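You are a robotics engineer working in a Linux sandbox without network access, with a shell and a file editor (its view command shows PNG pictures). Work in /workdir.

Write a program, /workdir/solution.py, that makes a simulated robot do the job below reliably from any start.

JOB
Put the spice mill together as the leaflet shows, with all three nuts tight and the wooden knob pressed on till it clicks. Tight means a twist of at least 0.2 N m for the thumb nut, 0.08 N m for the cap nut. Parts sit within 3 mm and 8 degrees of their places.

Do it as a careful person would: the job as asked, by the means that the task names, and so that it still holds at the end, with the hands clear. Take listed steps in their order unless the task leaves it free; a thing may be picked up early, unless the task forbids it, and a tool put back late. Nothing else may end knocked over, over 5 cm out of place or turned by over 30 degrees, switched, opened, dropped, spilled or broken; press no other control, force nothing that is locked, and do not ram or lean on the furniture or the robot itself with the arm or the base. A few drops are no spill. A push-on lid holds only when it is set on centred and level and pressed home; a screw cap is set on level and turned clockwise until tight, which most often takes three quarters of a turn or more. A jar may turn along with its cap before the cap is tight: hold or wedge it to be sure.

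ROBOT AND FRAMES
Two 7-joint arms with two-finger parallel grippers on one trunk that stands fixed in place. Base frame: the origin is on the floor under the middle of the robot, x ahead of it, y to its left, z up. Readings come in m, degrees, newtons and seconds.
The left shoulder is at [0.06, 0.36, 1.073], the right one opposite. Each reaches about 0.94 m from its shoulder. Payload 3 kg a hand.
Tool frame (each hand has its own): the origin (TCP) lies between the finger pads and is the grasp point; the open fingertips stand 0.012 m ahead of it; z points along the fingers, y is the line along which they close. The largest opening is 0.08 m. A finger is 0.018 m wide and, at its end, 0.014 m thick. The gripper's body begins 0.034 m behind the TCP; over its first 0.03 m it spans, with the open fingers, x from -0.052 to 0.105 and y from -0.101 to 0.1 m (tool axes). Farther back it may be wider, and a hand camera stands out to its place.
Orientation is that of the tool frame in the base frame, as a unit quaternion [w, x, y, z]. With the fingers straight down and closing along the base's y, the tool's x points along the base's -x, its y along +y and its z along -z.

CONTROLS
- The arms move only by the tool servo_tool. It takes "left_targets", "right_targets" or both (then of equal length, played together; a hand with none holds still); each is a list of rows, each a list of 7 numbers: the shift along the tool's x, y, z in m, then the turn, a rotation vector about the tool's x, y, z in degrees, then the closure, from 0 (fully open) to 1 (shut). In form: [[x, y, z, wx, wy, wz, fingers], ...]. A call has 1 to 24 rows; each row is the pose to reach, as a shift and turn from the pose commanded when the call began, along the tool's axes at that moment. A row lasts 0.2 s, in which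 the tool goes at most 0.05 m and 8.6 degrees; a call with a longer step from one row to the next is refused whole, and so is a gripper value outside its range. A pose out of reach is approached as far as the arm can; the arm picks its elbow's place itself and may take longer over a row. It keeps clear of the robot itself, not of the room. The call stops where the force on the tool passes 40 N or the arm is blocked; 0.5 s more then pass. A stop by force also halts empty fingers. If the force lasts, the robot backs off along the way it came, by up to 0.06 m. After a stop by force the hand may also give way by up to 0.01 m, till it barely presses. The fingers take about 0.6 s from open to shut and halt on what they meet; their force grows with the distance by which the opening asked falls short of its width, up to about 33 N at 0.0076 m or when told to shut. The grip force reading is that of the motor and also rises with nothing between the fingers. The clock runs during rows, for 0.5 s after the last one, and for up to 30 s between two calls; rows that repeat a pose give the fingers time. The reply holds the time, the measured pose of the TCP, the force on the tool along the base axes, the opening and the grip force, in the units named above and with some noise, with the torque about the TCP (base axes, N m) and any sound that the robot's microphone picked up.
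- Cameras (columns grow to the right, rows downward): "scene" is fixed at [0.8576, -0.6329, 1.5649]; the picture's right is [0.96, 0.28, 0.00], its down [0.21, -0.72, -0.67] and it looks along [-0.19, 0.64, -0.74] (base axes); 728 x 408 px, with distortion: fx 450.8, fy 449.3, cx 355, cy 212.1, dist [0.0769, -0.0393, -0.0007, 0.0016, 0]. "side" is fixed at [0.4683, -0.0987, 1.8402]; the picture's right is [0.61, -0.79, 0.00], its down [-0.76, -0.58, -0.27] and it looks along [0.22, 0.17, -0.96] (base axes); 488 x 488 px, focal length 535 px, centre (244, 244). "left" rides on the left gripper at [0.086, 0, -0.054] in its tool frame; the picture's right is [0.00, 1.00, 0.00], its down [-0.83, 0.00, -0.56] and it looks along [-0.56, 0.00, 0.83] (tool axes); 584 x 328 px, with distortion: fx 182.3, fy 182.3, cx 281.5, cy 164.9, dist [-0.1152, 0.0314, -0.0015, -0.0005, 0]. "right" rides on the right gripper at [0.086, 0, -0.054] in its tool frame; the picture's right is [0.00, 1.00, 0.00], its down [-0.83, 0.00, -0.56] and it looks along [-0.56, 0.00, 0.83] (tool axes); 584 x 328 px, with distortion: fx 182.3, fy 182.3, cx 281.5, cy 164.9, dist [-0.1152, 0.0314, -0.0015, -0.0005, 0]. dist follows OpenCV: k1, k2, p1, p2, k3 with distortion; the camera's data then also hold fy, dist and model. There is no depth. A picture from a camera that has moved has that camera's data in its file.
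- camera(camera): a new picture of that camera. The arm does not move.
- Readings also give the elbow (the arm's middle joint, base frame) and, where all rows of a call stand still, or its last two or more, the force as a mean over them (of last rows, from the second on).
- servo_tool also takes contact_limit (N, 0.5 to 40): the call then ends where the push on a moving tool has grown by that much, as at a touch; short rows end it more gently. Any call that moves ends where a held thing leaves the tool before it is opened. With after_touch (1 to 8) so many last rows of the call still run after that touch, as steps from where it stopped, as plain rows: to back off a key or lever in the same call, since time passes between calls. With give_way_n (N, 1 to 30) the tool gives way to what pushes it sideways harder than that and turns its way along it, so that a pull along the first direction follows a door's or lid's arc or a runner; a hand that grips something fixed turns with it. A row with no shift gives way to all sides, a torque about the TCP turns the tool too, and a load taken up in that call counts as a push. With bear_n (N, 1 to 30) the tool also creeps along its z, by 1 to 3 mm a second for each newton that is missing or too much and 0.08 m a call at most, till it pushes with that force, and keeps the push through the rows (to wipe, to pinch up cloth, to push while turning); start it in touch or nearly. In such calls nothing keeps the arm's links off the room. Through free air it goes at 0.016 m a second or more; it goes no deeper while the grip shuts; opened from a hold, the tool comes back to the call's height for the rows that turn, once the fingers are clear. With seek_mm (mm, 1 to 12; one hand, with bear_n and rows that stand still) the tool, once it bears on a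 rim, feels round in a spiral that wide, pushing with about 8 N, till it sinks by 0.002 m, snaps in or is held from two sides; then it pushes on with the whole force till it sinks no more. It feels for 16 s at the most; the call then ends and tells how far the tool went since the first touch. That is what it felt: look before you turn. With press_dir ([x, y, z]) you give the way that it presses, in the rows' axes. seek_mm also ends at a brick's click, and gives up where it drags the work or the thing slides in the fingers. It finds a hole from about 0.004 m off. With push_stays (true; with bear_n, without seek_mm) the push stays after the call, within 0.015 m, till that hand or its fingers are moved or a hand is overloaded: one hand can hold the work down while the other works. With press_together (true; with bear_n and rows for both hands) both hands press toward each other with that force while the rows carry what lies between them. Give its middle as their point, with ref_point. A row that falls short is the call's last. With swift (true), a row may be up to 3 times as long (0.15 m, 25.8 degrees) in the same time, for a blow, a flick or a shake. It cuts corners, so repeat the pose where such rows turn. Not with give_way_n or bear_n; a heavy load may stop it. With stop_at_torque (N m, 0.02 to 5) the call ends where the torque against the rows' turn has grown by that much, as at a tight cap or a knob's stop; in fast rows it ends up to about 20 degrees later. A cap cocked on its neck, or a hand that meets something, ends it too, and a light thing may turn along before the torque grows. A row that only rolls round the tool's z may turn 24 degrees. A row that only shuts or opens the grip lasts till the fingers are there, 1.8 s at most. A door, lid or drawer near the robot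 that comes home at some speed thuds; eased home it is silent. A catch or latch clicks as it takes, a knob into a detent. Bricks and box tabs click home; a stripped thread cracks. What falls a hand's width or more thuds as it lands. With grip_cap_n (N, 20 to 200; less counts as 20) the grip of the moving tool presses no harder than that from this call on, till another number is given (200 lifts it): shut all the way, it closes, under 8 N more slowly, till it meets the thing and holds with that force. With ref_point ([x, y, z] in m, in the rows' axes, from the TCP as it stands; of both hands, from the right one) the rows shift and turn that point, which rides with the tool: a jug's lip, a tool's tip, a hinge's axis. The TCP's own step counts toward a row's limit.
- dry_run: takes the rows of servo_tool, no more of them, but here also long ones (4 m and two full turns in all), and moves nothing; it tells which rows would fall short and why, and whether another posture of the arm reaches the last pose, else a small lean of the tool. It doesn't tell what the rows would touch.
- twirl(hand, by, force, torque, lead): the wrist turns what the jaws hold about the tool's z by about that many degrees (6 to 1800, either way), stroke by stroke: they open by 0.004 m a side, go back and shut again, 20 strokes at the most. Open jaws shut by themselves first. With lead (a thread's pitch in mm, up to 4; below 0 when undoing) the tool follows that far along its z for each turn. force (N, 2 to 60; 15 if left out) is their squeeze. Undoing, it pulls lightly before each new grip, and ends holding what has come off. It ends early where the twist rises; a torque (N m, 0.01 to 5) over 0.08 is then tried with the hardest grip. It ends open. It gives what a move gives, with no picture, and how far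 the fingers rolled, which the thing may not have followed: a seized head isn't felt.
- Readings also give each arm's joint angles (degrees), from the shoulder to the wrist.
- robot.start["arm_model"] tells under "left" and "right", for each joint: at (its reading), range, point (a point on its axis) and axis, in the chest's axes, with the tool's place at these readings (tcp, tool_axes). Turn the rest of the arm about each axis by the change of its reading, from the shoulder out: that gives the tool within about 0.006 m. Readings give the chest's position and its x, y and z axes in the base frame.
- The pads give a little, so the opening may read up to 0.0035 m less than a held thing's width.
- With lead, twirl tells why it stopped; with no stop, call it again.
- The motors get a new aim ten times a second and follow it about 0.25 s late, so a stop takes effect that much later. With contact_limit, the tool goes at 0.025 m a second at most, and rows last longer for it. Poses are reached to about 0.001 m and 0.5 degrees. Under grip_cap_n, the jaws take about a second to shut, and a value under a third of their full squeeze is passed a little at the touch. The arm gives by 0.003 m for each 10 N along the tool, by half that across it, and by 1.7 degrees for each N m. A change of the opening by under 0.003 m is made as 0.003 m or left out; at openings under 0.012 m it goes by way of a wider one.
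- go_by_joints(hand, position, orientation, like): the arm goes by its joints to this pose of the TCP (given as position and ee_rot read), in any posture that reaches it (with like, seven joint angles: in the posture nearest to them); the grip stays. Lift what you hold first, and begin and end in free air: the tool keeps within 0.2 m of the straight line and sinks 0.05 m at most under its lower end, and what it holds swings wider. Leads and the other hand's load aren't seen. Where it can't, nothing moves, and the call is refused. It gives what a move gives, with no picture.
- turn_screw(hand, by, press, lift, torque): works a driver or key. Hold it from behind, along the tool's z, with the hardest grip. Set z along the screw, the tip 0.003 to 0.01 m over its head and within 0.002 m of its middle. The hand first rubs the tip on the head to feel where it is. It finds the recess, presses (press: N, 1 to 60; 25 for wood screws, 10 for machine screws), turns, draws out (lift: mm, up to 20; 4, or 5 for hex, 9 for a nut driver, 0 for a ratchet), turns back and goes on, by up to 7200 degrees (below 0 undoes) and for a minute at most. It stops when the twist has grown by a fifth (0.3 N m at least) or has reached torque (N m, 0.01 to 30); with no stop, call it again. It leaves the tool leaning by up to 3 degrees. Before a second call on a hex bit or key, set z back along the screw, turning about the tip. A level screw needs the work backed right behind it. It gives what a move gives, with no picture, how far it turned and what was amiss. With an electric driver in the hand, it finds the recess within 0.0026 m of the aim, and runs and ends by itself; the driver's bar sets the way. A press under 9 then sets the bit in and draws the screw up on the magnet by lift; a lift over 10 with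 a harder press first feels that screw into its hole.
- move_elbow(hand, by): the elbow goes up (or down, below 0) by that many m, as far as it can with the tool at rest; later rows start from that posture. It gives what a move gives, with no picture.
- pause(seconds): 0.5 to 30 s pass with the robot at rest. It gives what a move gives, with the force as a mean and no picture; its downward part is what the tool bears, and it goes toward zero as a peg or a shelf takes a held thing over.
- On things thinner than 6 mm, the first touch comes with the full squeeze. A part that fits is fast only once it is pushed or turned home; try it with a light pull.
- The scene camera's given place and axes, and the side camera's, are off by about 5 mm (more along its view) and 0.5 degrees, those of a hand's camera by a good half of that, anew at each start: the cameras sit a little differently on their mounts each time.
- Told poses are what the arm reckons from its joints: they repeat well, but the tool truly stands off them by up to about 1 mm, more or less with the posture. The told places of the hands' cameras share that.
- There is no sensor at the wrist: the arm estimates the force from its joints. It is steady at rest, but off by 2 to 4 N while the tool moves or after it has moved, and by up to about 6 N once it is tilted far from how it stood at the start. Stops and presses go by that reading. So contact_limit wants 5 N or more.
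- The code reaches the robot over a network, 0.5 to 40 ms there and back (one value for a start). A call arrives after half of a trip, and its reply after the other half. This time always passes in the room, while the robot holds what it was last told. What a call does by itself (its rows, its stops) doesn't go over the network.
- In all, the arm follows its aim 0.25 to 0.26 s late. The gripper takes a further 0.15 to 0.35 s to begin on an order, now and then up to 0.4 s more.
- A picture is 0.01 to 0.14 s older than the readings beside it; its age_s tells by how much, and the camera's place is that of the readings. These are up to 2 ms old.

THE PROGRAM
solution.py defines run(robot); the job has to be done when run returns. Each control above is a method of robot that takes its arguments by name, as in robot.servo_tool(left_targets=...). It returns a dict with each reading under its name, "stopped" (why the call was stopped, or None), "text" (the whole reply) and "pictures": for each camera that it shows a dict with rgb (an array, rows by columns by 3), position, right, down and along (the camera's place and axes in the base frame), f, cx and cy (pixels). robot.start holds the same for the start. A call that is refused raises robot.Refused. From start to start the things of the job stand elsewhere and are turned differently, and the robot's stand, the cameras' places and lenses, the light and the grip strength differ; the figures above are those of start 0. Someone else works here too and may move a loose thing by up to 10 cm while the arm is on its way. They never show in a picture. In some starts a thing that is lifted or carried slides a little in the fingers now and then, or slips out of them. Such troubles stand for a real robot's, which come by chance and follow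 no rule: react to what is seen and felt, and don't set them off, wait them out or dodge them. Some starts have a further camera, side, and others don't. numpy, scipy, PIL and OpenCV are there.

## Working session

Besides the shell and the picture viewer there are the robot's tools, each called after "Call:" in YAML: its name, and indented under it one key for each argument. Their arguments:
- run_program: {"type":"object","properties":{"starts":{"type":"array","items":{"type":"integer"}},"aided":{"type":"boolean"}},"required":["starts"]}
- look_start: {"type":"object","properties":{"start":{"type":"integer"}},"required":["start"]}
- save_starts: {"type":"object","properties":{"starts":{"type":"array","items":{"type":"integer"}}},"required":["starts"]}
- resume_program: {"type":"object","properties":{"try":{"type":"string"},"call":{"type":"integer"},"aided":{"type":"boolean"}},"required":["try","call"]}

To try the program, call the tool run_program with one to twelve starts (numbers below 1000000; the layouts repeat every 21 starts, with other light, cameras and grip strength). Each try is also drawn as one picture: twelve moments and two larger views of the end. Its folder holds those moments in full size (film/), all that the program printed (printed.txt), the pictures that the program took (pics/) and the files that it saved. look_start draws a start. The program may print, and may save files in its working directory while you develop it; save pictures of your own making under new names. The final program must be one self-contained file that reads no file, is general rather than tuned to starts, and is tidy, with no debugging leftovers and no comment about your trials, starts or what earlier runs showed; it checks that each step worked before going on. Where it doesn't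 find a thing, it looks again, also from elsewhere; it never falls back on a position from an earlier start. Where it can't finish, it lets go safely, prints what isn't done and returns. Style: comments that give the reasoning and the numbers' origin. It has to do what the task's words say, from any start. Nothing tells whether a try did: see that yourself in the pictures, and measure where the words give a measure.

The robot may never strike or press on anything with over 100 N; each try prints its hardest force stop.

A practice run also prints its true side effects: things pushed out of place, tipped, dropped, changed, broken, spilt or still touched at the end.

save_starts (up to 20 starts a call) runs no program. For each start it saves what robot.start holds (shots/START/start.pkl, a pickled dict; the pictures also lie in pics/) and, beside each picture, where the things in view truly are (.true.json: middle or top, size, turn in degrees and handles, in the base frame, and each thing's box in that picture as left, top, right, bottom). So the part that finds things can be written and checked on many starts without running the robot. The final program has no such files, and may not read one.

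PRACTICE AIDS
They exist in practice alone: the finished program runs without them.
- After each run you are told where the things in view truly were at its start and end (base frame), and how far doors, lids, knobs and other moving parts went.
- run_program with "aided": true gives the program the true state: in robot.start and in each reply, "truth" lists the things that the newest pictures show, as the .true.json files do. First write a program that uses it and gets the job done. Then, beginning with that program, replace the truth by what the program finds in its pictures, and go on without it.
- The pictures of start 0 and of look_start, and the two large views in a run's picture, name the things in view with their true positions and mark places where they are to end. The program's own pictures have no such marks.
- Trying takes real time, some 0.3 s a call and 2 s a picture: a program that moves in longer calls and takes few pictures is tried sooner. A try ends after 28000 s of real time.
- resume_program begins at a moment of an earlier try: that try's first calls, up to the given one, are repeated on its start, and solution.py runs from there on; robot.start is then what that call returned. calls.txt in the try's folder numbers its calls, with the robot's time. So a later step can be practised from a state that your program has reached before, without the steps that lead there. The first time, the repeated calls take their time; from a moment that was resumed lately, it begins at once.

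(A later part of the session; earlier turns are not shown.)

View /workdir/tmp/m.png

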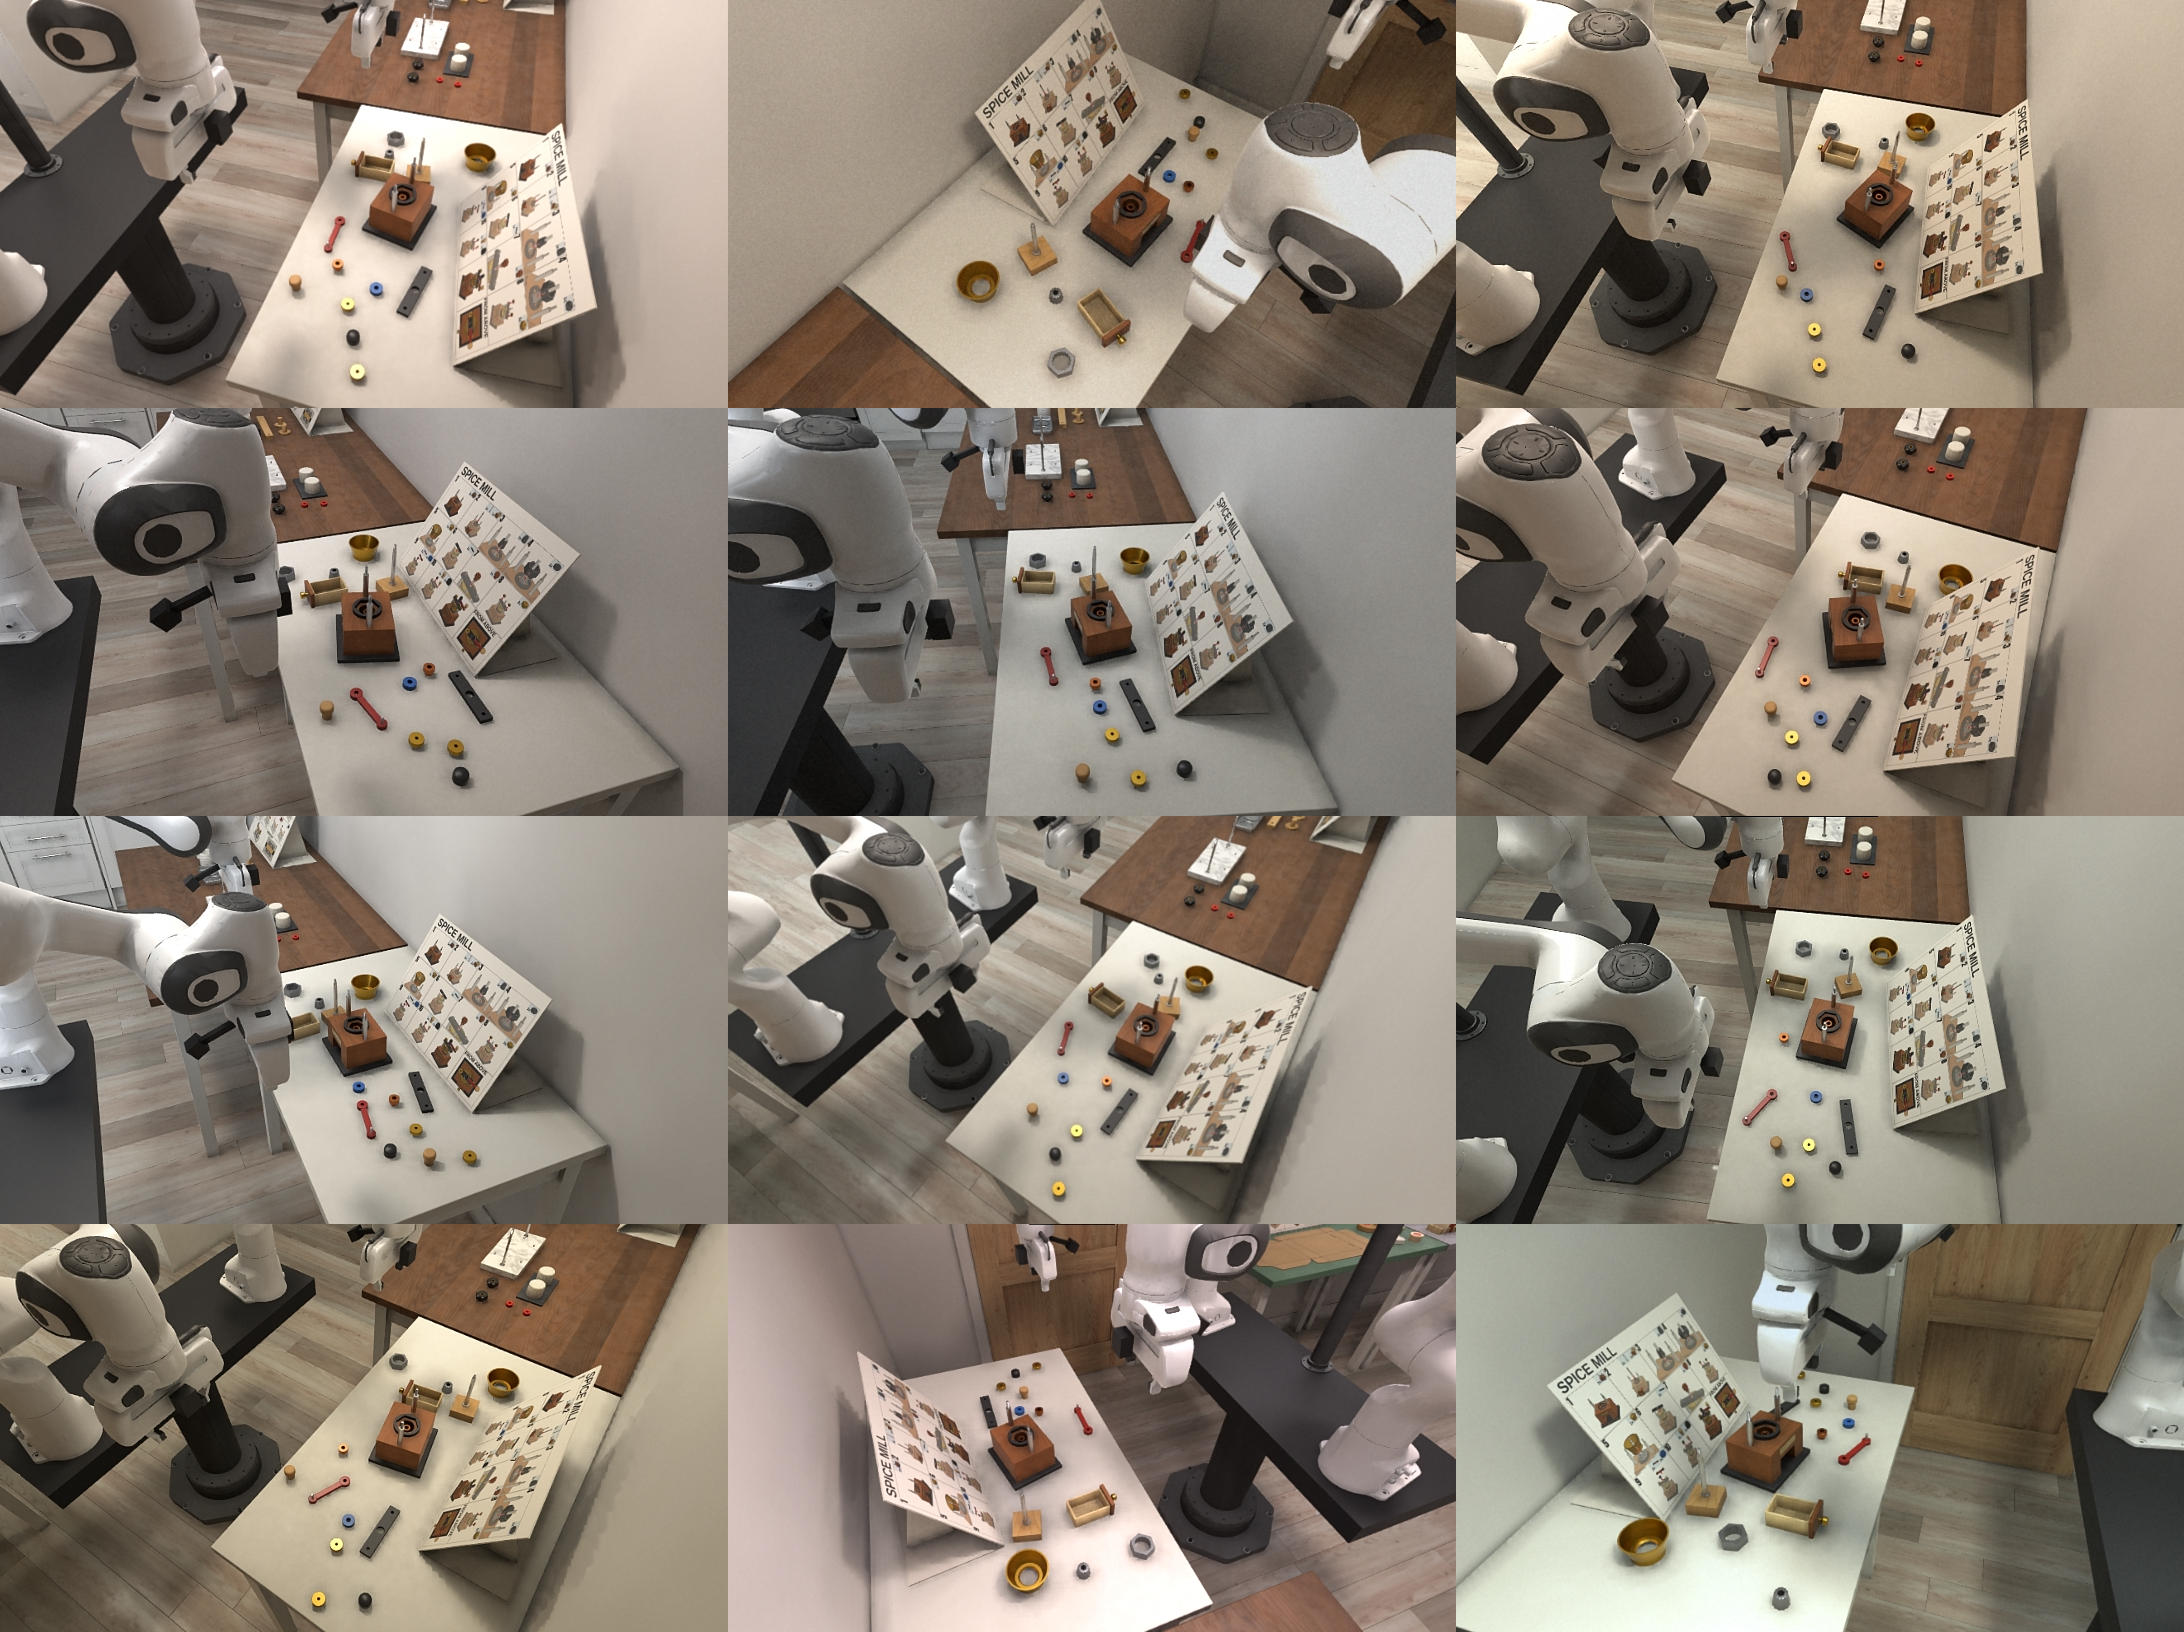

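View /workdir/tmp/l.png

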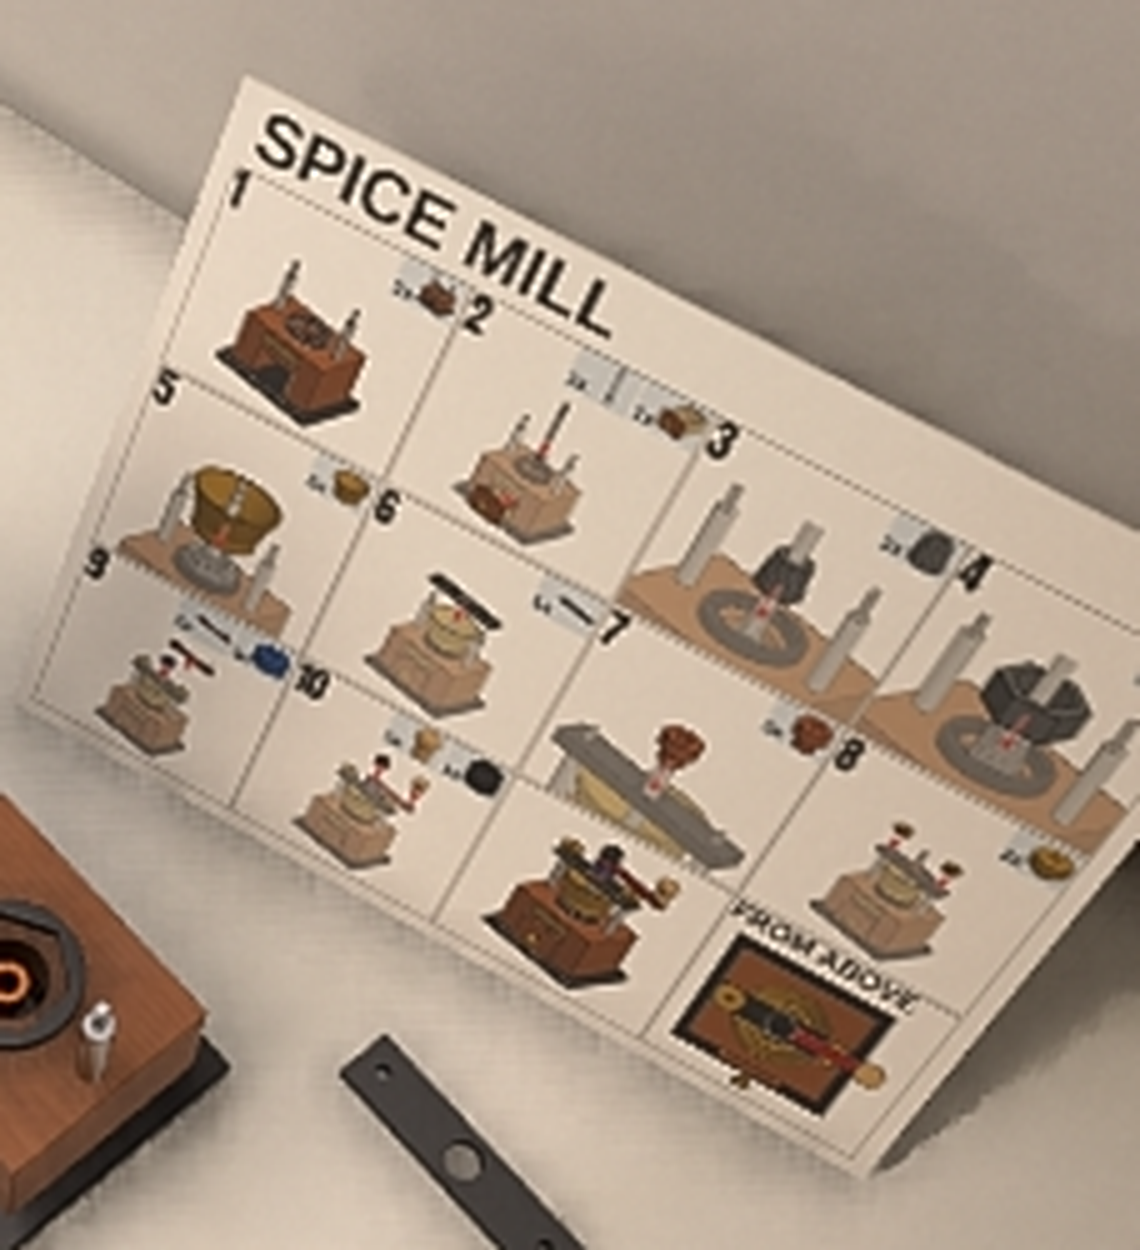

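```bash
cd /workdir; python3 -c "
import json,glob,pickle,numpy as np
D={}
for s in range(20):
    th={}
    for f in glob.glob(f'shots/{s}/pics/*.true.json'):
        for t in json.load(open(f))['things']:
            th[(t['name'],tuple(t['centre']))]=t
    for (n,c),t in th.items(): D.setdefault(n,[]).append((s,t))
for n,l in D.items():
    c=np.array([t['centre'] for s,t in l]); y=[t['yaw'] for s,t in l]
    print(n,len(l),c.min(0),c.max(0),'sizes',set(tuple(t['size']) for s,t in l),'yaw',min(y),max(y),'tilt',set(t['tilt'] for s,t in l), set(tuple(t['foot_top_z']) for s,t in l), set(tuple(t.keys()) for s,t in l))
for n in ['mill case','spice drawer','mill shaft','shaft holder','cone burr','ring burr','crank arm','iron bridge']:
    print(n,[(s,t['centre'][:2],t['yaw']) for s,t in D[n]])
for s in range(20):
    d=pickle.load(open(f'shots/{s}/start.pkl','rb'))
    print(s,d['left_position'],d['right_position'],d['chest position'],{k:(v['rgb'].shape[:2],v['f'],np.round(v['position'],2).tolist()) for k,v in d['pictures'].items() if k in ('scene','side')}, [(d['pictures'][k]['f'],d['pictures'][k]['rgb'].shape) for k in ('left','right')])
"
```

```text
mill case 20 [0.737 0.034 0.82 ] [0.804 0.096 0.82 ] sizes {(0.15, 0.13, 0.16)} yaw -117.0 -55.0 tilt {0} {(0.74, 0.9)} {('name', 'centre', 'size', 'yaw', 'tilt', 'foot_top_z', 'box')}
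spice drawer 20 [0.62  0.158 0.761] [0.715 0.277 0.761] sizes {(0.06, 0.111, 0.043)} yaw -120.0 -75.0 tilt {0} {(0.74, 0.783)} {('name', 'centre', 'size', 'yaw', 'tilt', 'foot_top_z', 'box')}
mill shaft 20 [0.776 0.184 0.813] [0.868 0.252 0.813] sizes {(0.017, 0.017, 0.131)} yaw -124.0 -64.0 tilt {0} {(0.747, 0.878)} {('name', 'centre', 'size', 'yaw', 'tilt', 'foot_top_z', 'box')}
cone burr 20 [0.648 0.285 0.752] [0.815 0.379 0.752] sizes {(0.029, 0.029, 0.024)} yaw -117.0 -55.0 tilt {0} {(0.74, 0.764)} {('name', 'centre', 'size', 'yaw', 'tilt', 'foot_top_z', 'box')}
ring burr 20 [0.599 0.251 0.75 ] [0.771 0.404 0.75 ] sizes {(0.045, 0.052, 0.021)} yaw -125.0 -61.0 tilt {0} {(0.74, 0.761)} {('name', 'centre', 'size', 'yaw', 'tilt', 'foot_top_z', 'box')}
brass hopper 20 [0.777 0.3   0.761] [0.939 0.404 0.761] sizes {(0.082, 0.082, 0.042)} yaw -116.0 -53.0 tilt {0} {(0.74, 0.782)} {('name', 'centre', 'size', 'yaw', 'tilt', 'foot_top_z', 'box')}
iron bridge 20 [ 0.817 -0.168  0.745] [ 0.881 -0.1    0.745] sizes {(0.126, 0.026, 0.01)} yaw -109.0 -75.0 tilt {0} {(0.74, 0.75)} {('name', 'centre', 'size', 'yaw', 'tilt', 'foot_top_z', 'box')}
bronze bush 20 [ 0.641 -0.108  0.75 ] [0.874 0.056 0.75 ] sizes {(0.024, 0.024, 0.02)} yaw -125.0 -60.0 tilt {0} {(0.74, 0.76)} {('name', 'centre', 'size', 'yaw', 'tilt', 'foot_top_z', 'box')}
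spacer ring 20 [ 0.666 -0.181  0.746] [ 0.795 -0.034  0.746] sizes {(0.028, 0.028, 0.012)} yaw -121.0 -54.0 tilt {0} {(0.74, 0.752)} {('name', 'centre', 'size', 'yaw', 'tilt', 'foot_top_z', 'box')}
crank arm 20 [ 0.585 -0.155  0.753] [0.708 0.02  0.753] sizes {(0.106, 0.027, 0.026)} yaw -123.0 -61.0 tilt {0} {(0.74, 0.766)} {('name', 'centre', 'size', 'yaw', 'tilt', 'foot_top_z', 'box')}
thumb nut 40 [ 0.649 -0.341  0.748] [ 0.871 -0.108  0.748] sizes {(0.027, 0.027, 0.015)} yaw -125.0 -61.0 tilt {0} {(0.74, 0.755)} {('name', 'centre', 'size', 'yaw', 'tilt', 'foot_top_z', 'box')}
cap nut 20 [ 0.717 -0.317  0.751] [ 0.932 -0.215  0.751] sizes {(0.027, 0.027, 0.021)} yaw -127.0 -55.0 tilt {0} {(0.74, 0.761)} {('name', 'centre', 'size', 'yaw', 'tilt', 'foot_top_z', 'box')}
wooden knob 20 [ 0.578 -0.301  0.757] [ 0.783 -0.109  0.757] sizes {(0.026, 0.026, 0.034)} yaw -127.0 -52.0 tilt {0} {(0.74, 0.774)} {('name', 'centre', 'size', 'yaw', 'tilt', 'foot_top_z', 'box')}
shaft holder 15 [0.776 0.184 0.753] [0.856 0.252 0.753] sizes {(0.06, 0.06, 0.026)} yaw -124.0 -67.0 tilt {0} {(0.74, 0.766)} {('name', 'centre', 'size', 'yaw', 'tilt', 'foot_top_z', 'box')}
mill case [(0, [0.765, 0.087], -102.0), (1, [0.764, 0.073], -93.0), (2, [0.784, 0.086], -116.0), (3, [0.743, 0.07], -105.0), (4, [0.781, 0.046], -77.0), (5, [0.753, 0.057], -62.0), (6, [0.777, 0.089], -90.0), (7, [0.804, 0.091], -88.0), (8, [0.751, 0.073], -98.0), (9, [0.755, 0.069], -78.0), (10, [0.785, 0.053], -77.0), (11, [0.795, 0.034], -101.0), (12, [0.758, 0.096], -81.0), (13, [0.792, 0.06], -117.0), (14, [0.737, 0.049], -94.0), (15, [0.779, 0.08], -55.0), (16, [0.79, 0.061], -60.0), (17, [0.792, 0.078], -104.0), (18, [0.796, 0.084], -96.0), (19, [0.793, 0.077], -60.0)]
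spice drawer [(0, [0.656, 0.23], -90.0), (1, [0.676, 0.277], -107.0), (2, [0.65, 0.25], -97.0), (3, [0.69, 0.24], -88.0), (4, [0.625, 0.243], -98.0), (5, [0.71, 0.221], -78.0), (6, [0.662, 0.221], -85.0), (7, [0.648, 0.158], -100.0), (8, [0.623, 0.218], -96.0), (9, [0.715, 0.216], -81.0), (10, [0.68, 0.251], -87.0), (11, [0.677, 0.175], -91.0), (12, [0.68, 0.249], -93.0), (13, [0.623, 0.253], -78.0), (14, [0.649, 0.275], -75.0), (15, [0.62, 0.243], -86.0), (16, [0.703, 0.255], -120.0), (17, [0.641, 0.258], -80.0), (18, [0.642, 0.16], -117.0), (19, [0.705, 0.232], -89.0)]
mill shaft [(0, [0.779, 0.236], -80.0), (1, [0.868, 0.247], -111.0), (2, [0.797, 0.249], -100.0), (3, [0.858, 0.214], -84.0), (4, [0.783, 0.222], -73.0), (5, [0.82, 0.206], -84.0), (6, [0.776, 0.228], -83.0), (7, [0.811, 0.232], -64.0), (8, [0.792, 0.242], -67.0), (9, [0.827, 0.252], -81.0), (10, [0.83, 0.245], -105.0), (11, [0.856, 0.184], -81.0), (12, [0.807, 0.235], -112.0), (13, [0.834, 0.25], -109.0), (14, [0.784, 0.215], -117.0), (15, [0.841, 0.246], -104.0), (16, [0.849, 0.224], -89.0), (17, [0.829, 0.225], -86.0), (18, [0.815, 0.225], -124.0), (19, [0.83, 0.222], -88.0)]
shaft holder [(0, [0.779, 0.236], -80.0), (4, [0.783, 0.222], -73.0), (5, [0.82, 0.206], -84.0), (6, [0.776, 0.228], -83.0), (8, [0.792, 0.242], -67.0), (9, [0.827, 0.252], -81.0), (10, [0.83, 0.245], -105.0), (11, [0.856, 0.184], -81.0), (12, [0.807, 0.235], -112.0), (13, [0.834, 0.25], -109.0), (14, [0.784, 0.215], -117.0), (16, [0.849, 0.224], -89.0), (17, [0.829, 0.225], -86.0), (18, [0.815, 0.225], -124.0), (19, [0.83, 0.222], -88.0)]
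cone burr [(0, [0.688, 0.297], -55.0), (1, [0.784, 0.292], -77.0), (2, [0.765, 0.325], -93.0), (3, [0.739, 0.315], -69.0), (4, [0.743, 0.308], -103.0), (5, [0.786, 0.339], -98.0), (6, [0.758, 0.311], -67.0), (7, [0.741, 0.319], -102.0), (8, [0.772, 0.356], -71.0), (9, [0.758, 0.294], -63.0), (10, [0.753, 0.379], -83.0), (11, [0.648, 0.342], -113.0), (12, [0.754, 0.332], -117.0), (13, [0.815, 0.323], -103.0), (14, [0.771, 0.29], -62.0), (15, [0.751, 0.344], -90.0), (16, [0.759, 0.364], -101.0), (17, [0.787, 0.316], -101.0), (18, [0.799, 0.363], -84.0), (19, [0.793, 0.285], -82.0)]
ring burr [(0, [0.688, 0.372], -98.0), (1, [0.694, 0.388], -95.0), (2, [0.611, 0.336], -82.0), (3, [0.621, 0.35], -125.0), (4, [0.636, 0.344], -124.0), (5, [0.687, 0.362], -66.0), (6, [0.709, 0.404], -92.0), (7, [0.689, 0.374], -90.0), (8, [0.653, 0.362], -61.0), (9, [0.599, 0.306], -68.0), (10, [0.621, 0.374], -68.0), (11, [0.771, 0.251], -78.0), (12, [0.688, 0.324], -88.0), (13, [0.669, 0.393], -118.0), (14, [0.699, 0.356], -88.0), (15, [0.682, 0.351], -86.0), (16, [0.682, 0.372], -124.0), (17, [0.753, 0.401], -71.0), (18, [0.723, 0.395], -65.0), (19, [0.691, 0.317], -123.0)]
crank arm [(0, [0.63, -0.004], -90.0), (1, [0.635, 0.02], -79.0), (2, [0.604, -0.069], -61.0), (3, [0.684, -0.118], -74.0), (4, [0.661, -0.038], -79.0), (5, [0.593, -0.068], -84.0), (6, [0.708, -0.131], -101.0), (7, [0.622, -0.004], -70.0), (8, [0.612, -0.132], -123.0), (9, [0.676, -0.133], -114.0), (10, [0.6, -0.024], -91.0), (11, [0.628, -0.062], -111.0), (12, [0.613, -0.043], -80.0), (13, [0.631, 0.009], -100.0), (14, [0.671, -0.155], -86.0), (15, [0.585, -0.013], -86.0), (16, [0.602, -0.118], -76.0), (17, [0.623, -0.084], -61.0), (18, [0.601, -0.086], -85.0), (19, [0.643, -0.096], -84.0)]
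iron bridge [(0, [0.839, -0.101], -103.0), (1, [0.817, -0.124], -89.0), (2, [0.836, -0.162], -103.0), (3, [0.881, -0.144], -89.0), (4, [0.837, -0.152], -76.0), (5, [0.824, -0.135], -97.0), (6, [0.857, -0.1], -103.0), (7, [0.848, -0.106], -94.0), (8, [0.822, -0.152], -78.0), (9, [0.826, -0.152], -89.0), (10, [0.832, -0.15], -91.0), (11, [0.837, -0.158], -109.0), (12, [0.829, -0.134], -96.0), (13, [0.855, -0.119], -75.0), (14, [0.844, -0.168], -91.0), (15, [0.817, -0.114], -96.0), (16, [0.848, -0.149], -83.0), (17, [0.84, -0.125], -92.0), (18, [0.851, -0.103], -91.0), (19, [0.83, -0.116], -97.0)]
0 [0.6391, 0.257, 1.0662] [0.4833, -0.176, 1.0903] [0.0001, 0.0001, 1.0731] {'scene': ((408, 728), 450.8, [0.86, -0.63, 1.56]), 'side': ((488, 488), 535.0, [0.47, -0.1, 1.84])} [(182.3, (328, 584, 3)), (182.3, (328, 584, 3))]
1 [0.5192, 0.2443, 1.0832] [0.5704, -0.245, 1.1022] [0.0, 0.0, 1.0729] {'scene': ((408, 728), 519.5, [0.49, 0.59, 1.69]), 'side': ((488, 488), 579.5, [0.46, -0.05, 1.86])} [(182.3, (328, 584, 3)), (182.3, (328, 584, 3))]
2 [0.5254, 0.1661, 1.1083] [0.4936, -0.215, 1.1054] [-0.0, -0.0002, 1.0729] {'scene': ((408, 728), 435.7, [0.78, -0.54, 1.64]), 'side': ((488, 488), 670.4, [0.06, -0.9, 2.2])} [(182.3, (328, 584, 3)), (182.3, (328, 584, 3))]
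3 [0.526, 0.1866, 1.092] [0.4943, -0.1832, 1.0288] [-0.0, 0.0001, 1.073] {'scene': ((408, 728), 481.5, [0.47, -0.66, 1.46]), 'side': ((488, 488), 535.4, [0.49, 0.17, 1.83])} [(182.3, (328, 584, 3)), (182.3, (328, 584, 3))]
4 [0.5817, 0.1974, 1.0435] [0.5062, -0.2832, 1.076] [-0.0001, -0.0001, 1.0729] {'scene': ((408, 728), 440.2, [0.68, -0.67, 1.5]), 'side': ((488, 488), 670.4, [0.35, 0.38, 2.08])} [(182.3, (328, 584, 3)), (182.3, (328, 584, 3))]
5 [0.5872, 0.2021, 1.0396] [0.5382, -0.2792, 1.1193] [-0.0003, -0.0001, 1.0729] {'scene': ((408, 728), 453.9, [0.88, -0.49, 1.64]), 'side': ((488, 488), 519.2, [0.44, 0.2, 1.81])} [(182.3, (328, 584, 3)), (182.3, (328, 584, 3))]
6 [0.5741, 0.308, 1.0843] [0.486, -0.216, 1.0552] [0.0001, -0.0, 1.0731] {'scene': ((408, 728), 557.1, [0.36, -0.9, 1.66]), 'side': ((488, 488), 670.4, [0.36, -0.27, 2.08])} [(182.3, (328, 584, 3)), (182.3, (328, 584, 3))]
7 [0.5066, 0.2394, 1.0884] [0.5152, -0.1932, 1.057] [0.0, 0.0001, 1.073] {'scene': ((408, 728), 390.2, [0.98, -0.47, 1.63]), 'side': ((488, 488), 569.9, [0.37, -0.02, 1.81])} [(182.3, (328, 584, 3)), (182.3, (328, 584, 3))]
8 [0.5761, 0.3057, 1.0125] [0.5484, -0.2033, 1.0619] [-0.0, -0.0, 1.0731] {'scene': ((408, 728), 425.1, [0.77, -0.47, 1.7]), 'side': ((488, 488), 591.5, [0.34, 0.11, 1.82])} [(182.3, (328, 584, 3)), (182.3, (328, 584, 3))]
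9 [0.5644, 0.2803, 1.0295] [0.5115, -0.291, 1.0698] [-0.0, -0.0001, 1.0729] {'scene': ((408, 728), 440.8, [1.0, -0.5, 1.64]), 'side': ((488, 488), 551.3, [0.42, -0.18, 1.82])} [(182.3, (328, 584, 3)), (182.3, (328, 584, 3))]
10 [0.5899, 0.2281, 1.0938] [0.6199, -0.2914, 1.0289] [-0.0001, 0.0001, 1.0729] {'scene': ((408, 728), 405.7, [0.88, 0.71, 1.52]), 'side': ((488, 488), 670.4, [0.3, 0.27, 2.15])} [(182.3, (328, 584, 3)), (182.3, (328, 584, 3))]
11 [0.6569, 0.2097, 1.0725] [0.62, -0.301, 1.0775] [-0.0001, 0.0001, 1.0728] {'scene': ((408, 728), 502.4, [0.46, 0.78, 1.41]), 'side': ((488, 488), 566.9, [0.99, -0.14, 1.79])} [(182.3, (328, 584, 3)), (182.3, (328, 584, 3))]
12 [0.5367, 0.2388, 1.1019] [0.5124, -0.197, 1.0919] [-0.0001, 0.0003, 1.0729] {'scene': ((408, 728), 557.1, [-0.11, 0.79, 1.6]), 'side': ((488, 488), 517.2, [0.5, 0.26, 1.8])} [(182.3, (328, 584, 3)), (182.3, (328, 584, 3))]
13 [0.6415, 0.2754, 1.1028] [0.6157, -0.2629, 1.0975] [0.0001, -0.0001, 1.0727] {'scene': ((408, 728), 484.7, [0.25, 0.67, 1.46]), 'side': ((488, 488), 554.7, [0.91, 0.2, 1.79])} [(182.3, (328, 584, 3)), (182.3, (328, 584, 3))]
14 [0.6349, 0.1986, 1.0676] [0.5025, -0.2087, 1.0599] [0.0, -0.0001, 1.073] {'scene': ((408, 728), 502.2, [0.44, -0.45, 1.7]), 'side': ((488, 488), 531.4, [0.93, 0.01, 1.84])} [(182.3, (328, 584, 3)), (182.3, (328, 584, 3))]
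15 [0.4754, 0.2064, 1.076] [0.5731, -0.2002, 1.0766] [-0.0001, 0.0001, 1.0731] {'scene': ((408, 728), 557.1, [0.47, 0.8, 1.5]), 'side': ((488, 488), 556.7, [0.44, 0.06, 1.88])} [(182.3, (328, 584, 3)), (182.3, (328, 584, 3))]
16 [0.5869, 0.2608, 1.1085] [0.6247, -0.2681, 1.0551] [-0.0001, 0.0, 1.073] {'scene': ((408, 728), 522.1, [0.48, 0.82, 1.47]), 'side': ((488, 488), 484.7, [0.68, 0.26, 1.85])} [(182.3, (328, 584, 3)), (182.3, (328, 584, 3))]
17 [0.5673, 0.1846, 1.1124] [0.5598, -0.2214, 1.0506] [0.0001, -0.0001, 1.073] {'scene': ((408, 728), 557.1, [0.27, 0.79, 1.38]), 'side': ((488, 488), 670.4, [0.31, 0.33, 2.15])} [(182.3, (328, 584, 3)), (182.3, (328, 584, 3))]
18 [0.5271, 0.2059, 1.0901] [0.5552, -0.2816, 1.113] [-0.0, 0.0, 1.0731] {'scene': ((408, 728), 526.8, [0.46, 0.82, 1.45]), 'side': ((488, 488), 547.2, [0.43, 0.05, 1.87])} [(182.3, (328, 584, 3)), (182.3, (328, 584, 3))]
19 [0.5898, 0.2415, 1.0658] [0.5532, -0.2861, 1.0468] [-0.0, -0.0, 1.0729] {'scene': ((408, 728), 458.7, [0.71, -0.69, 1.55]), 'side': ((488, 488), 592.7, [0.48, -0.01, 1.85])} [(182.3, (328, 584, 3)), (182.3, (328, 584, 3))]
```

```bash
cd /workdir; cat > dev.py <<'E'
import json, numpy as np, cv2, pickle
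from PIL import Image
def loadpic(path):
    d=json.load(open(path.replace('.png','.json')))
    for k in ('position','right','down','along'): d[k]=np.array(d[k],float)
    d['rgb']=np.array(Image.open(path).convert('RGB'))
    return d
def K(p): return np.array([[p['f'],0,p['cx']],[0,p.get('fy',p['f']),p['cy']],[0,0,1.]])
def ray(p,uv):
    uv=np.array(uv,float).reshape(-1,1,2)
    n=cv2.undistortPointsIter(uv,K(p),np.array(p.get('dist',[0]*5),float),None,None,(3,50,1e-9)).reshape(-1,2)
    d=n[:,:1]*p['right']+n[:,1:]*p['down']+p['along']
    return d/np.linalg.norm(d,axis=1,keepdims=True)
def onz(p,uv,z):
    d=ray(p,uv); return p['position']+d*((z-p['position'][2])/d[:,2:])
def tri(obs):
    A=np.zeros((3,3));b=np.zeros(3)
    for p,uv in obs:
        d=ray(p,uv)[0];M=np.eye(3)-np.outer(d,d);A+=M;b+=M@p['position']
    return np.linalg.solve(A,b)
def proj(p,X):
    X=np.array(X,float).reshape(-1,3)-p['position']
    z=X@p['along'];x=X@p['right']/z;y=X@p['down']/z
    k1,k2,p1,p2,k3=p.get('dist',[0]*5)
    r2=x*x+y*y;s=1+r2*(k1+r2*(k2+r2*k3))
    return np.c_[p['f']*(x*s+2*p1*x*y+p2*(r2+2*x*x))+p['cx'],p.get('fy',p['f'])*(y*s+p1*(r2+2*y*y)+2*p2*x*y)+p['cy']]
E
python3 -c "
from dev import *
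a=loadpic('shots/0/pics/000_scene.png');b=loadpic('shots/0/pics/000_side.png')
print(tri([(a,(561,124)),(b,(309,35))]))
print(tri([(a,(454,365)),(b,(434,255))]))
print(onz(b,[(434,255),(264,160)],0.74))
"

```

```text
[1.04546391 0.19344888 1.00164779]
[ 0.93685571 -0.24380491  0.74881244]
[[ 0.94239213 -0.24420941  0.74      ]
 [ 0.8984284   0.17442027  0.74      ]]
```

```bash
cd /workdir; cat > base0.py <<'E'
import numpy as np, cv2, json, pickle
from scipy.spatial.transform import Rotation as Rot

def quat_R(q):
    return Rot.from_quat([q[1], q[2], q[3], q[0]]).as_matrix()
def R_quat(R):
    x,y,z,w=Rot.from_matrix(R).as_quat(); return [w,x,y,z]
def Rz(d): return Rot.from_euler('z', d, degrees=True).as_matrix()
def Ry(d): return Rot.from_euler('y', d, degrees=True).as_matrix()
def Rx(d): return Rot.from_euler('x', d, degrees=True).as_matrix()
DOWN = np.diag([-1., 1., -1.])
def grip_R(yaw=0., pitch=0., roll=0.):
    return Rz(yaw) @ Ry(-pitch) @ Rx(roll) @ DOWN
CAM=np.array([0.086,0,-0.054]); CAMA=np.array([-0.56,0,0.83])

class Arm:
    def __init__(s, robot, name):
        s.robot, s.name = robot, name
        s.r = robot.start
        s.sync(); s.g = 1 - s.width/0.08 if s.width<0.075 else 0.
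        if s.force_grip>8: s.g=1.
    @property
    def pos(s): return np.array(s.r[s.name+'_position'])
    @property
    def rot(s): return quat_R(s.r[s.name+'_ee_rot'])
    @property
    def width(s): return s.r[s.name+'_gripper_width']
    @property
    def force(s): return np.array(s.r[s.name+'_wrist_force'])
    @property
    def force_grip(s): return s.r[s.name+'_grasp_force']
    def sync(s): s.p, s.R = s.pos, s.rot
    def play(s, poses, **kw):
        for i in range(0, len(poses), 24):
            rows = [[*(s.R.T@(p-s.p)), *Rot.from_matrix(s.R.T@R).as_rotvec(degrees=True), g] for p,R,g in poses[i:i+24]]
            rows = [[float(v) for v in r] for r in rows]
            s.r = s.robot.servo_tool(**{s.name+'_targets': rows}, **kw)
            s.p, s.R, s.g = poses[i:i+24][-1]
            if s.r['stopped'] or 'bear_n' in kw or 'give_way_n' in kw:
                s.sync()
                if s.r['stopped']:
                    print('STOP', s.name, s.r['stopped']); break
        return s.r
    def move(s, p=None, R=None, g=None, step=0.035, turn=7., hold=0, **kw):
        p = s.p if p is None else np.array(p, float); R = s.R if R is None else R; g = s.g if g is None else g
        rv = Rot.from_matrix(s.R.T@R).as_rotvec()
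        n = int(max(1, np.ceil(np.linalg.norm(p-s.p)/step), np.ceil(np.degrees(np.linalg.norm(rv))/turn)))
        poses = [(s.p+(p-s.p)*k/n, s.R@Rot.from_rotvec(rv*k/n).as_matrix(), g) for k in range(1, n+1)]
        return s.play(poses+poses[-1:]*hold, **kw)
    def look(s, tag=None):
        r = s.robot.camera(camera=s.name)
        pic = r['pictures'][s.name]
        if tag: savepic(pic, tag, r)
        return pic
    def view(s, target, dist, yaw=0., pitch=0., roll=0.):
        R = grip_R(yaw, pitch, roll)
        return np.array(target) - R@(CAM + CAMA*dist), R

def savepic(pic, tag, r=None):
    cv2.imwrite(tag+'.png', pic['rgb'][..., ::-1])
    d={k:(v.tolist() if hasattr(v,'tolist') else v) for k,v in pic.items() if k!='rgb'}
    if r is not None:
        d['r']={k:v for k,v in r.items() if k not in('pictures','text','arm_model')}
    json.dump(d, open(tag+'.json','w'))
E
cat > e1.py <<'E'
def run(robot):
    L, Rr = Arm(robot,'left'), Arm(robot,'right')
    a=np.array([0.898,0.174,0.74]); u=np.array([0.1,-0.995,0]); v=np.array([0.497,0.05,0.866])
    first=True
    for arm,cols in ((L,(0.06,0.16)),(Rr,(0.36,0.26))):
        home=(arm.p,arm.R)
        for cu in cols:
            for cv,pitch,d in ((0.22,22,0.135),(0.14,5,0.145),(0.06,-12,0.19)):
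                p,R=arm.view(a+u*cu+v*cv,d,5,pitch)
                print(arm.name,cu,cv,p.round(3))
                if p[2]<0.93 and abs(p[1]-0.087)<0.19 and p[0]<0.9:
                    p[2]=max(p[2],0.93)
                if first: print(robot.dry_run(**{arm.name+'_targets':[[*(arm.R.T@(p-arm.p)),*Rot.from_matrix(arm.R.T@R).as_rotvec(degrees=True),0]]}))
                r=arm.move(p,R)
                if first: print(r['text'], r.keys(), r['pictures'].keys()); first=False
                print(arm.pos-p)
                arm.look(f'leaf_{cu}_{cv}')
            arm.move(arm.p+[-0.03,0,0.08])
        arm.move(*home)
E
cat base0.py e1.py > solution.py
```

```text
(no output)
```

Call:
run_program:
  starts: [0]
  aided: true

```text
start 0: the program ran to its end; ended at 31 s after 31 calls; force stops 0; side effects: none; picture: runs/002_start0/film.png
truly, at the start (base frame, m): mill case middle [0.765, 0.087, 0.82], turned -102.0 degrees; spice drawer middle [0.656, 0.23, 0.761], turned -90.0 degrees; mill shaft middle [0.779, 0.236, 0.813], turned -80.0 degrees; cone burr middle [0.688, 0.297, 0.752], turned -55.0 degrees; ring burr middle [0.688, 0.372, 0.75], turned -98.0 degrees; brass hopper middle [0.918, 0.339, 0.761], turned -116.0 degrees; iron bridge middle [0.839, -0.101, 0.745], turned -103.0 degrees; bronze bush middle [0.666, -0.091, 0.75], turned -62.0 degrees; spacer ring middle [0.76, -0.121, 0.746], turned -114.0 degrees; crank arm middle [0.63, -0.004, 0.753], turned -90.0 degrees; thumb nut middle [0.715, -0.176, 0.748], turned -83.0 degrees; thumb nut middle [0.772, -0.304, 0.748], turned -67.0 degrees; cap nut middle [0.745, -0.24, 0.751], turned -75.0 degrees; wooden knob middle [0.597, -0.163, 0.757], turned -93.0 degrees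; shaft holder middle [0.779, 0.236, 0.753], turned -80.0 degrees
truly, at the end (base frame, m): mill case middle [0.765, 0.087, 0.82], turned -102.0 degrees; spice drawer middle [0.656, 0.23, 0.761], turned -90.0 degrees; mill shaft middle [0.779, 0.236, 0.813], turned -80.0 degrees; cone burr middle [0.688, 0.297, 0.752], turned -55.0 degrees; ring burr middle [0.688, 0.372, 0.75], turned -98.0 degrees; brass hopper middle [0.918, 0.339, 0.761], turned -116.0 degrees; iron bridge middle [0.839, -0.101, 0.745], turned -103.0 degrees; bronze bush middle [0.666, -0.091, 0.75], turned -62.0 degrees; spacer ring middle [0.76, -0.121, 0.746], turned -114.0 degrees; crank arm middle [0.63, -0.004, 0.753], turned -90.0 degrees; thumb nut middle [0.715, -0.176, 0.748], turned -83.0 degrees; thumb nut middle [0.772, -0.304, 0.748], turned -67.0 degrees; cap nut middle [0.745, -0.24, 0.751], turned -75.0 degrees; wooden knob middle [0.597, -0.163, 0.757], turned -93.0 degrees; shaft holder middle [0.779, 0.236, 0.753], turned -80.0 degrees
], 'yaw': -93.0, 'tilt': 0, 'foot_top_z': [0.74, 0.774]}, {'name': 'shaft holder', 'centre': [0.779, 0.236, 0.753], 'size': [0.06, 0.06, 0.026], 'yaw': -80.0, 'tilt': 0, 'foot_top_z': [0.74, 0.766]}], 'pictures': {}}
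t: 2.5
left_position: [0.8838, 0.1671, 1.013]
left_ee_rot: [0.131, -0.031, 0.991, 0.005]
left_wrist_force: [-0.2, -0.1, -0.1]
left_moment: [0.04, 0.07, -0.11]
left_gripper_width: 0.0799
left_grasp_force: 0.1
left_joint angles: [13.7, 66.0, 1.6, 26.6, -6.3, 73.3, 18.8]
left_elbow: [0.3722, 0.281, 1.1259]
left hand out of reach, approached as far as the arm can: row 9 (row 9: the arm is stretched; short by 0.03 m and 2.0 degrees)
right_position: [0.4834, -0.1761, 1.0903]
right_ee_rot: [0.001, 0.0, 1.0, 0.0]
right_wrist_force: [0.3, -0.5, 0.2]
right_moment: [0.02, 0.07, -0.01]
right_gripper_width: 0.0799
right_grasp_force: 0.1
right_joint angles: [14.8, -15.8, 8.1, 132.9, 2.4, 62.7, 21.6]
right_elbow: [0.0499, -0.3511, 1.399]
left joints allow a turn about the tool's z of: [230.0, -100.0]
chest position: [0.0002, 0.0001, 1.0731]
chest axes: [[1.0, 0.0, -0.0001], [0.0, 1.0, 0.0], [0.0001, 0.0, 1.0]] dict_keys(['stopped', 'text', 't', 'left_position', 'left_ee_rot', 'left_wrist_force', 'left_moment', 'left_gripper_width', 'left_grasp_force', 'left_joint angles', 'left_elbow', 'left hand out of reach, approached as far as the arm can', 'right_position', 'right_ee_rot', 'right_wrist_force', 'right_moment', 'right_gripper_width', 'right_grasp_force', 'right_joint angles', 'right_elbow', "left joints allow a turn about the tool's z of", 'chest position', 'chest axes', 'truth', 'pictures']) dict_keys([])
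[-0.11748286  0.04285486  0.02476107]
left 0.06 0.14 [0.973 0.121 0.928]
[-0.09818276  0.04648725  0.07614413]
left 0.06 0.06 [0.935 0.117 0.898]
[-0.06322012  0.05056001  0.1039647 ]
left 0.16 0.22 [1.011 0.025 0.988]
[-0.10678286  0.04515486  0.12166107]
left 0.16 0.14 [0.983 0.022 0.928]
[-0.08108276  0.04828725  0.13794413]
left 0.16 0.06 [0.945 0.018 0.898]
[-0.04492012  0.05266001  0.1662647 ]
right 0.36 0.22 [ 1.031 -0.174  0.988]
[-0.13858286 -0.00114514  0.02516107]
right 0.36 0.14 [ 1.003 -0.177  0.928]
[-0.11748276  0.00118725  0.07554413]
right 0.36 0.06 [ 0.965 -0.181  0.898]
[-0.08392012  0.00386001  0.1031647 ]
right 0.26 0.22 [ 1.021 -0.075  0.988]
[-0.12558286 -0.00064514  0.12276107]
right 0.26 0.14 [ 0.993 -0.078  0.928]
[-0.09808276  0.00218725  0.11694413]
right 0.26 0.06 [ 0.955 -0.082  0.898]
[-0.06902012  0.00426001  0.1315647 ]
```

```bash
cd /workdir; ls runs/002_start0 runs/002_start0/pics; cat runs/002_start0/calls.txt | head; head -c 1500 runs/002_start0/printed.txt; cat > mont.py <<'E'
import sys
from PIL import Image, ImageDraw
out=sys.argv[1]; cols=int(sys.argv[2]); sc=float(sys.argv[3]); fs=sys.argv[4:]
ims=[Image.open(f).convert('RGB') for f in fs]
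w=int(max(i.width for i in ims)*sc);h=int(max(i.height for i in ims)*sc)
W=Image.new('RGB',(w*cols,h*((len(ims)+cols-1)//cols)))
for i,m in enumerate(ims):
    m=m.resize((int(m.width*sc),int(m.height*sc)),Image.LANCZOS); ImageDraw.Draw(m).text((3,3),fs[i].split('/')[-1],fill=(255,0,255))
    W.paste(m,((i%cols)*w,(i//cols)*h))
W.save(out)
E
python3 mont.py tmp/m.png 3 1 runs/002_start0/leaf*.png
```

```text
runs/002_start0:
calls.txt
film
film.png
leaf_0.06_0.06.json
leaf_0.06_0.06.png
leaf_0.06_0.14.json
leaf_0.06_0.14.png
leaf_0.06_0.22.json
leaf_0.06_0.22.png
leaf_0.16_0.06.json
leaf_0.16_0.06.png
leaf_0.16_0.14.json
leaf_0.16_0.14.png
leaf_0.16_0.22.json
leaf_0.16_0.22.png
leaf_0.26_0.06.json
leaf_0.26_0.06.png
leaf_0.26_0.14.json
leaf_0.26_0.14.png
leaf_0.26_0.22.json
leaf_0.26_0.22.png
leaf_0.36_0.06.json
leaf_0.36_0.06.png
leaf_0.36_0.14.json
leaf_0.36_0.14.png
leaf_0.36_0.22.json
leaf_0.36_0.22.png
pics
printed.txt
solution.py

runs/002_start0/pics:
000_left.json
000_left.png
000_right.json
000_right.png
000_scene.json
000_scene.png
000_side.json
000_side.png
003_left.json
003_left.png
005_left.json
005_left.png
007_left.json
007_left.png
011_left.json
011_left.png
013_left.json
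013_left.png
015_left.json
015_left.png
021_right.json
021_right.png
023_right.json
023_right.png
025_right.json
025_right.png
028_right.json
028_right.png
031_right.json
031_right.png
033_right.json
033_right.png
1 0.1 s dry_run
2 2.5 s servo_tool
3 2.5 s camera
4 3.4 s servo_tool
5 3.4 s camera
6 4.1 s servo_tool
7 4.1 s camera
8 5.6 s servo_tool
9 7.2 s servo_tool
10 7.2 s camera
left 0.06 0.22 [1.001 0.124 0.988]
{'stopped': None, 'text': 'left hand would fall short: row 1 (row 1: the arm is stretched; short by 0.129 m and 8.0 degrees; no clear posture reaches the last pose from here)', 'left hand would fall short': 'row 1 (row 1: the arm is stretched; short by 0.129 m and 8.0 degrees; no clear posture reaches the last pose from here)', 'truth': [{'name': 'mill case', 'centre': [0.765, 0.087, 0.82], 'size': [0.15, 0.13, 0.16], 'yaw': -102.0, 'tilt': 0, 'foot_top_z': [0.74, 0.9]}, {'name': 'spice drawer', 'centre': [0.656, 0.23, 0.761], 'size': [0.06, 0.111, 0.043], 'yaw': -90.0, 'tilt': 0, 'foot_top_z': [0.74, 0.783]}, {'name': 'mill shaft', 'centre': [0.779, 0.236, 0.813], 'size': [0.017, 0.017, 0.131], 'yaw': -80.0, 'tilt': 0, 'foot_top_z': [0.747, 0.878]}, {'name': 'cone burr', 'centre': [0.688, 0.297, 0.752], 'size': [0.029, 0.029, 0.024], 'yaw': -55.0, 'tilt': 0, 'foot_top_z': [0.74, 0.764]}, {'name': 'ring burr', 'centre': [0.688, 0.372, 0.75], 'size': [0.045, 0.052, 0.021], 'yaw': -98.0, 'tilt': 0, 'foot_top_z': [0.74, 0.761]}, {'name': 'brass hopper', 'centre': [0.918, 0.339, 0.761], 'size': [0.082, 0.082, 0.042], 'yaw': -116.0, 'tilt': 0, 'foot_top_z': [0.74, 0.782]}, {'name': 'iron bridge', 'centre': [0.839, -0.101, 0.745], 'size': [0.126, 0.026, 0.01], 'yaw': -103.0, 'tilt': 0, 'foot_top_z': [0.74, 0.75]}, {'name': 'bronze bush', 'centre': [0.666, -0.091,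 0.75], 'size': [0.024, 0.024, 0.02], 'yaw': -62.0, 'tilt': 0, 'foot_top_z': [0.74, 0.
```

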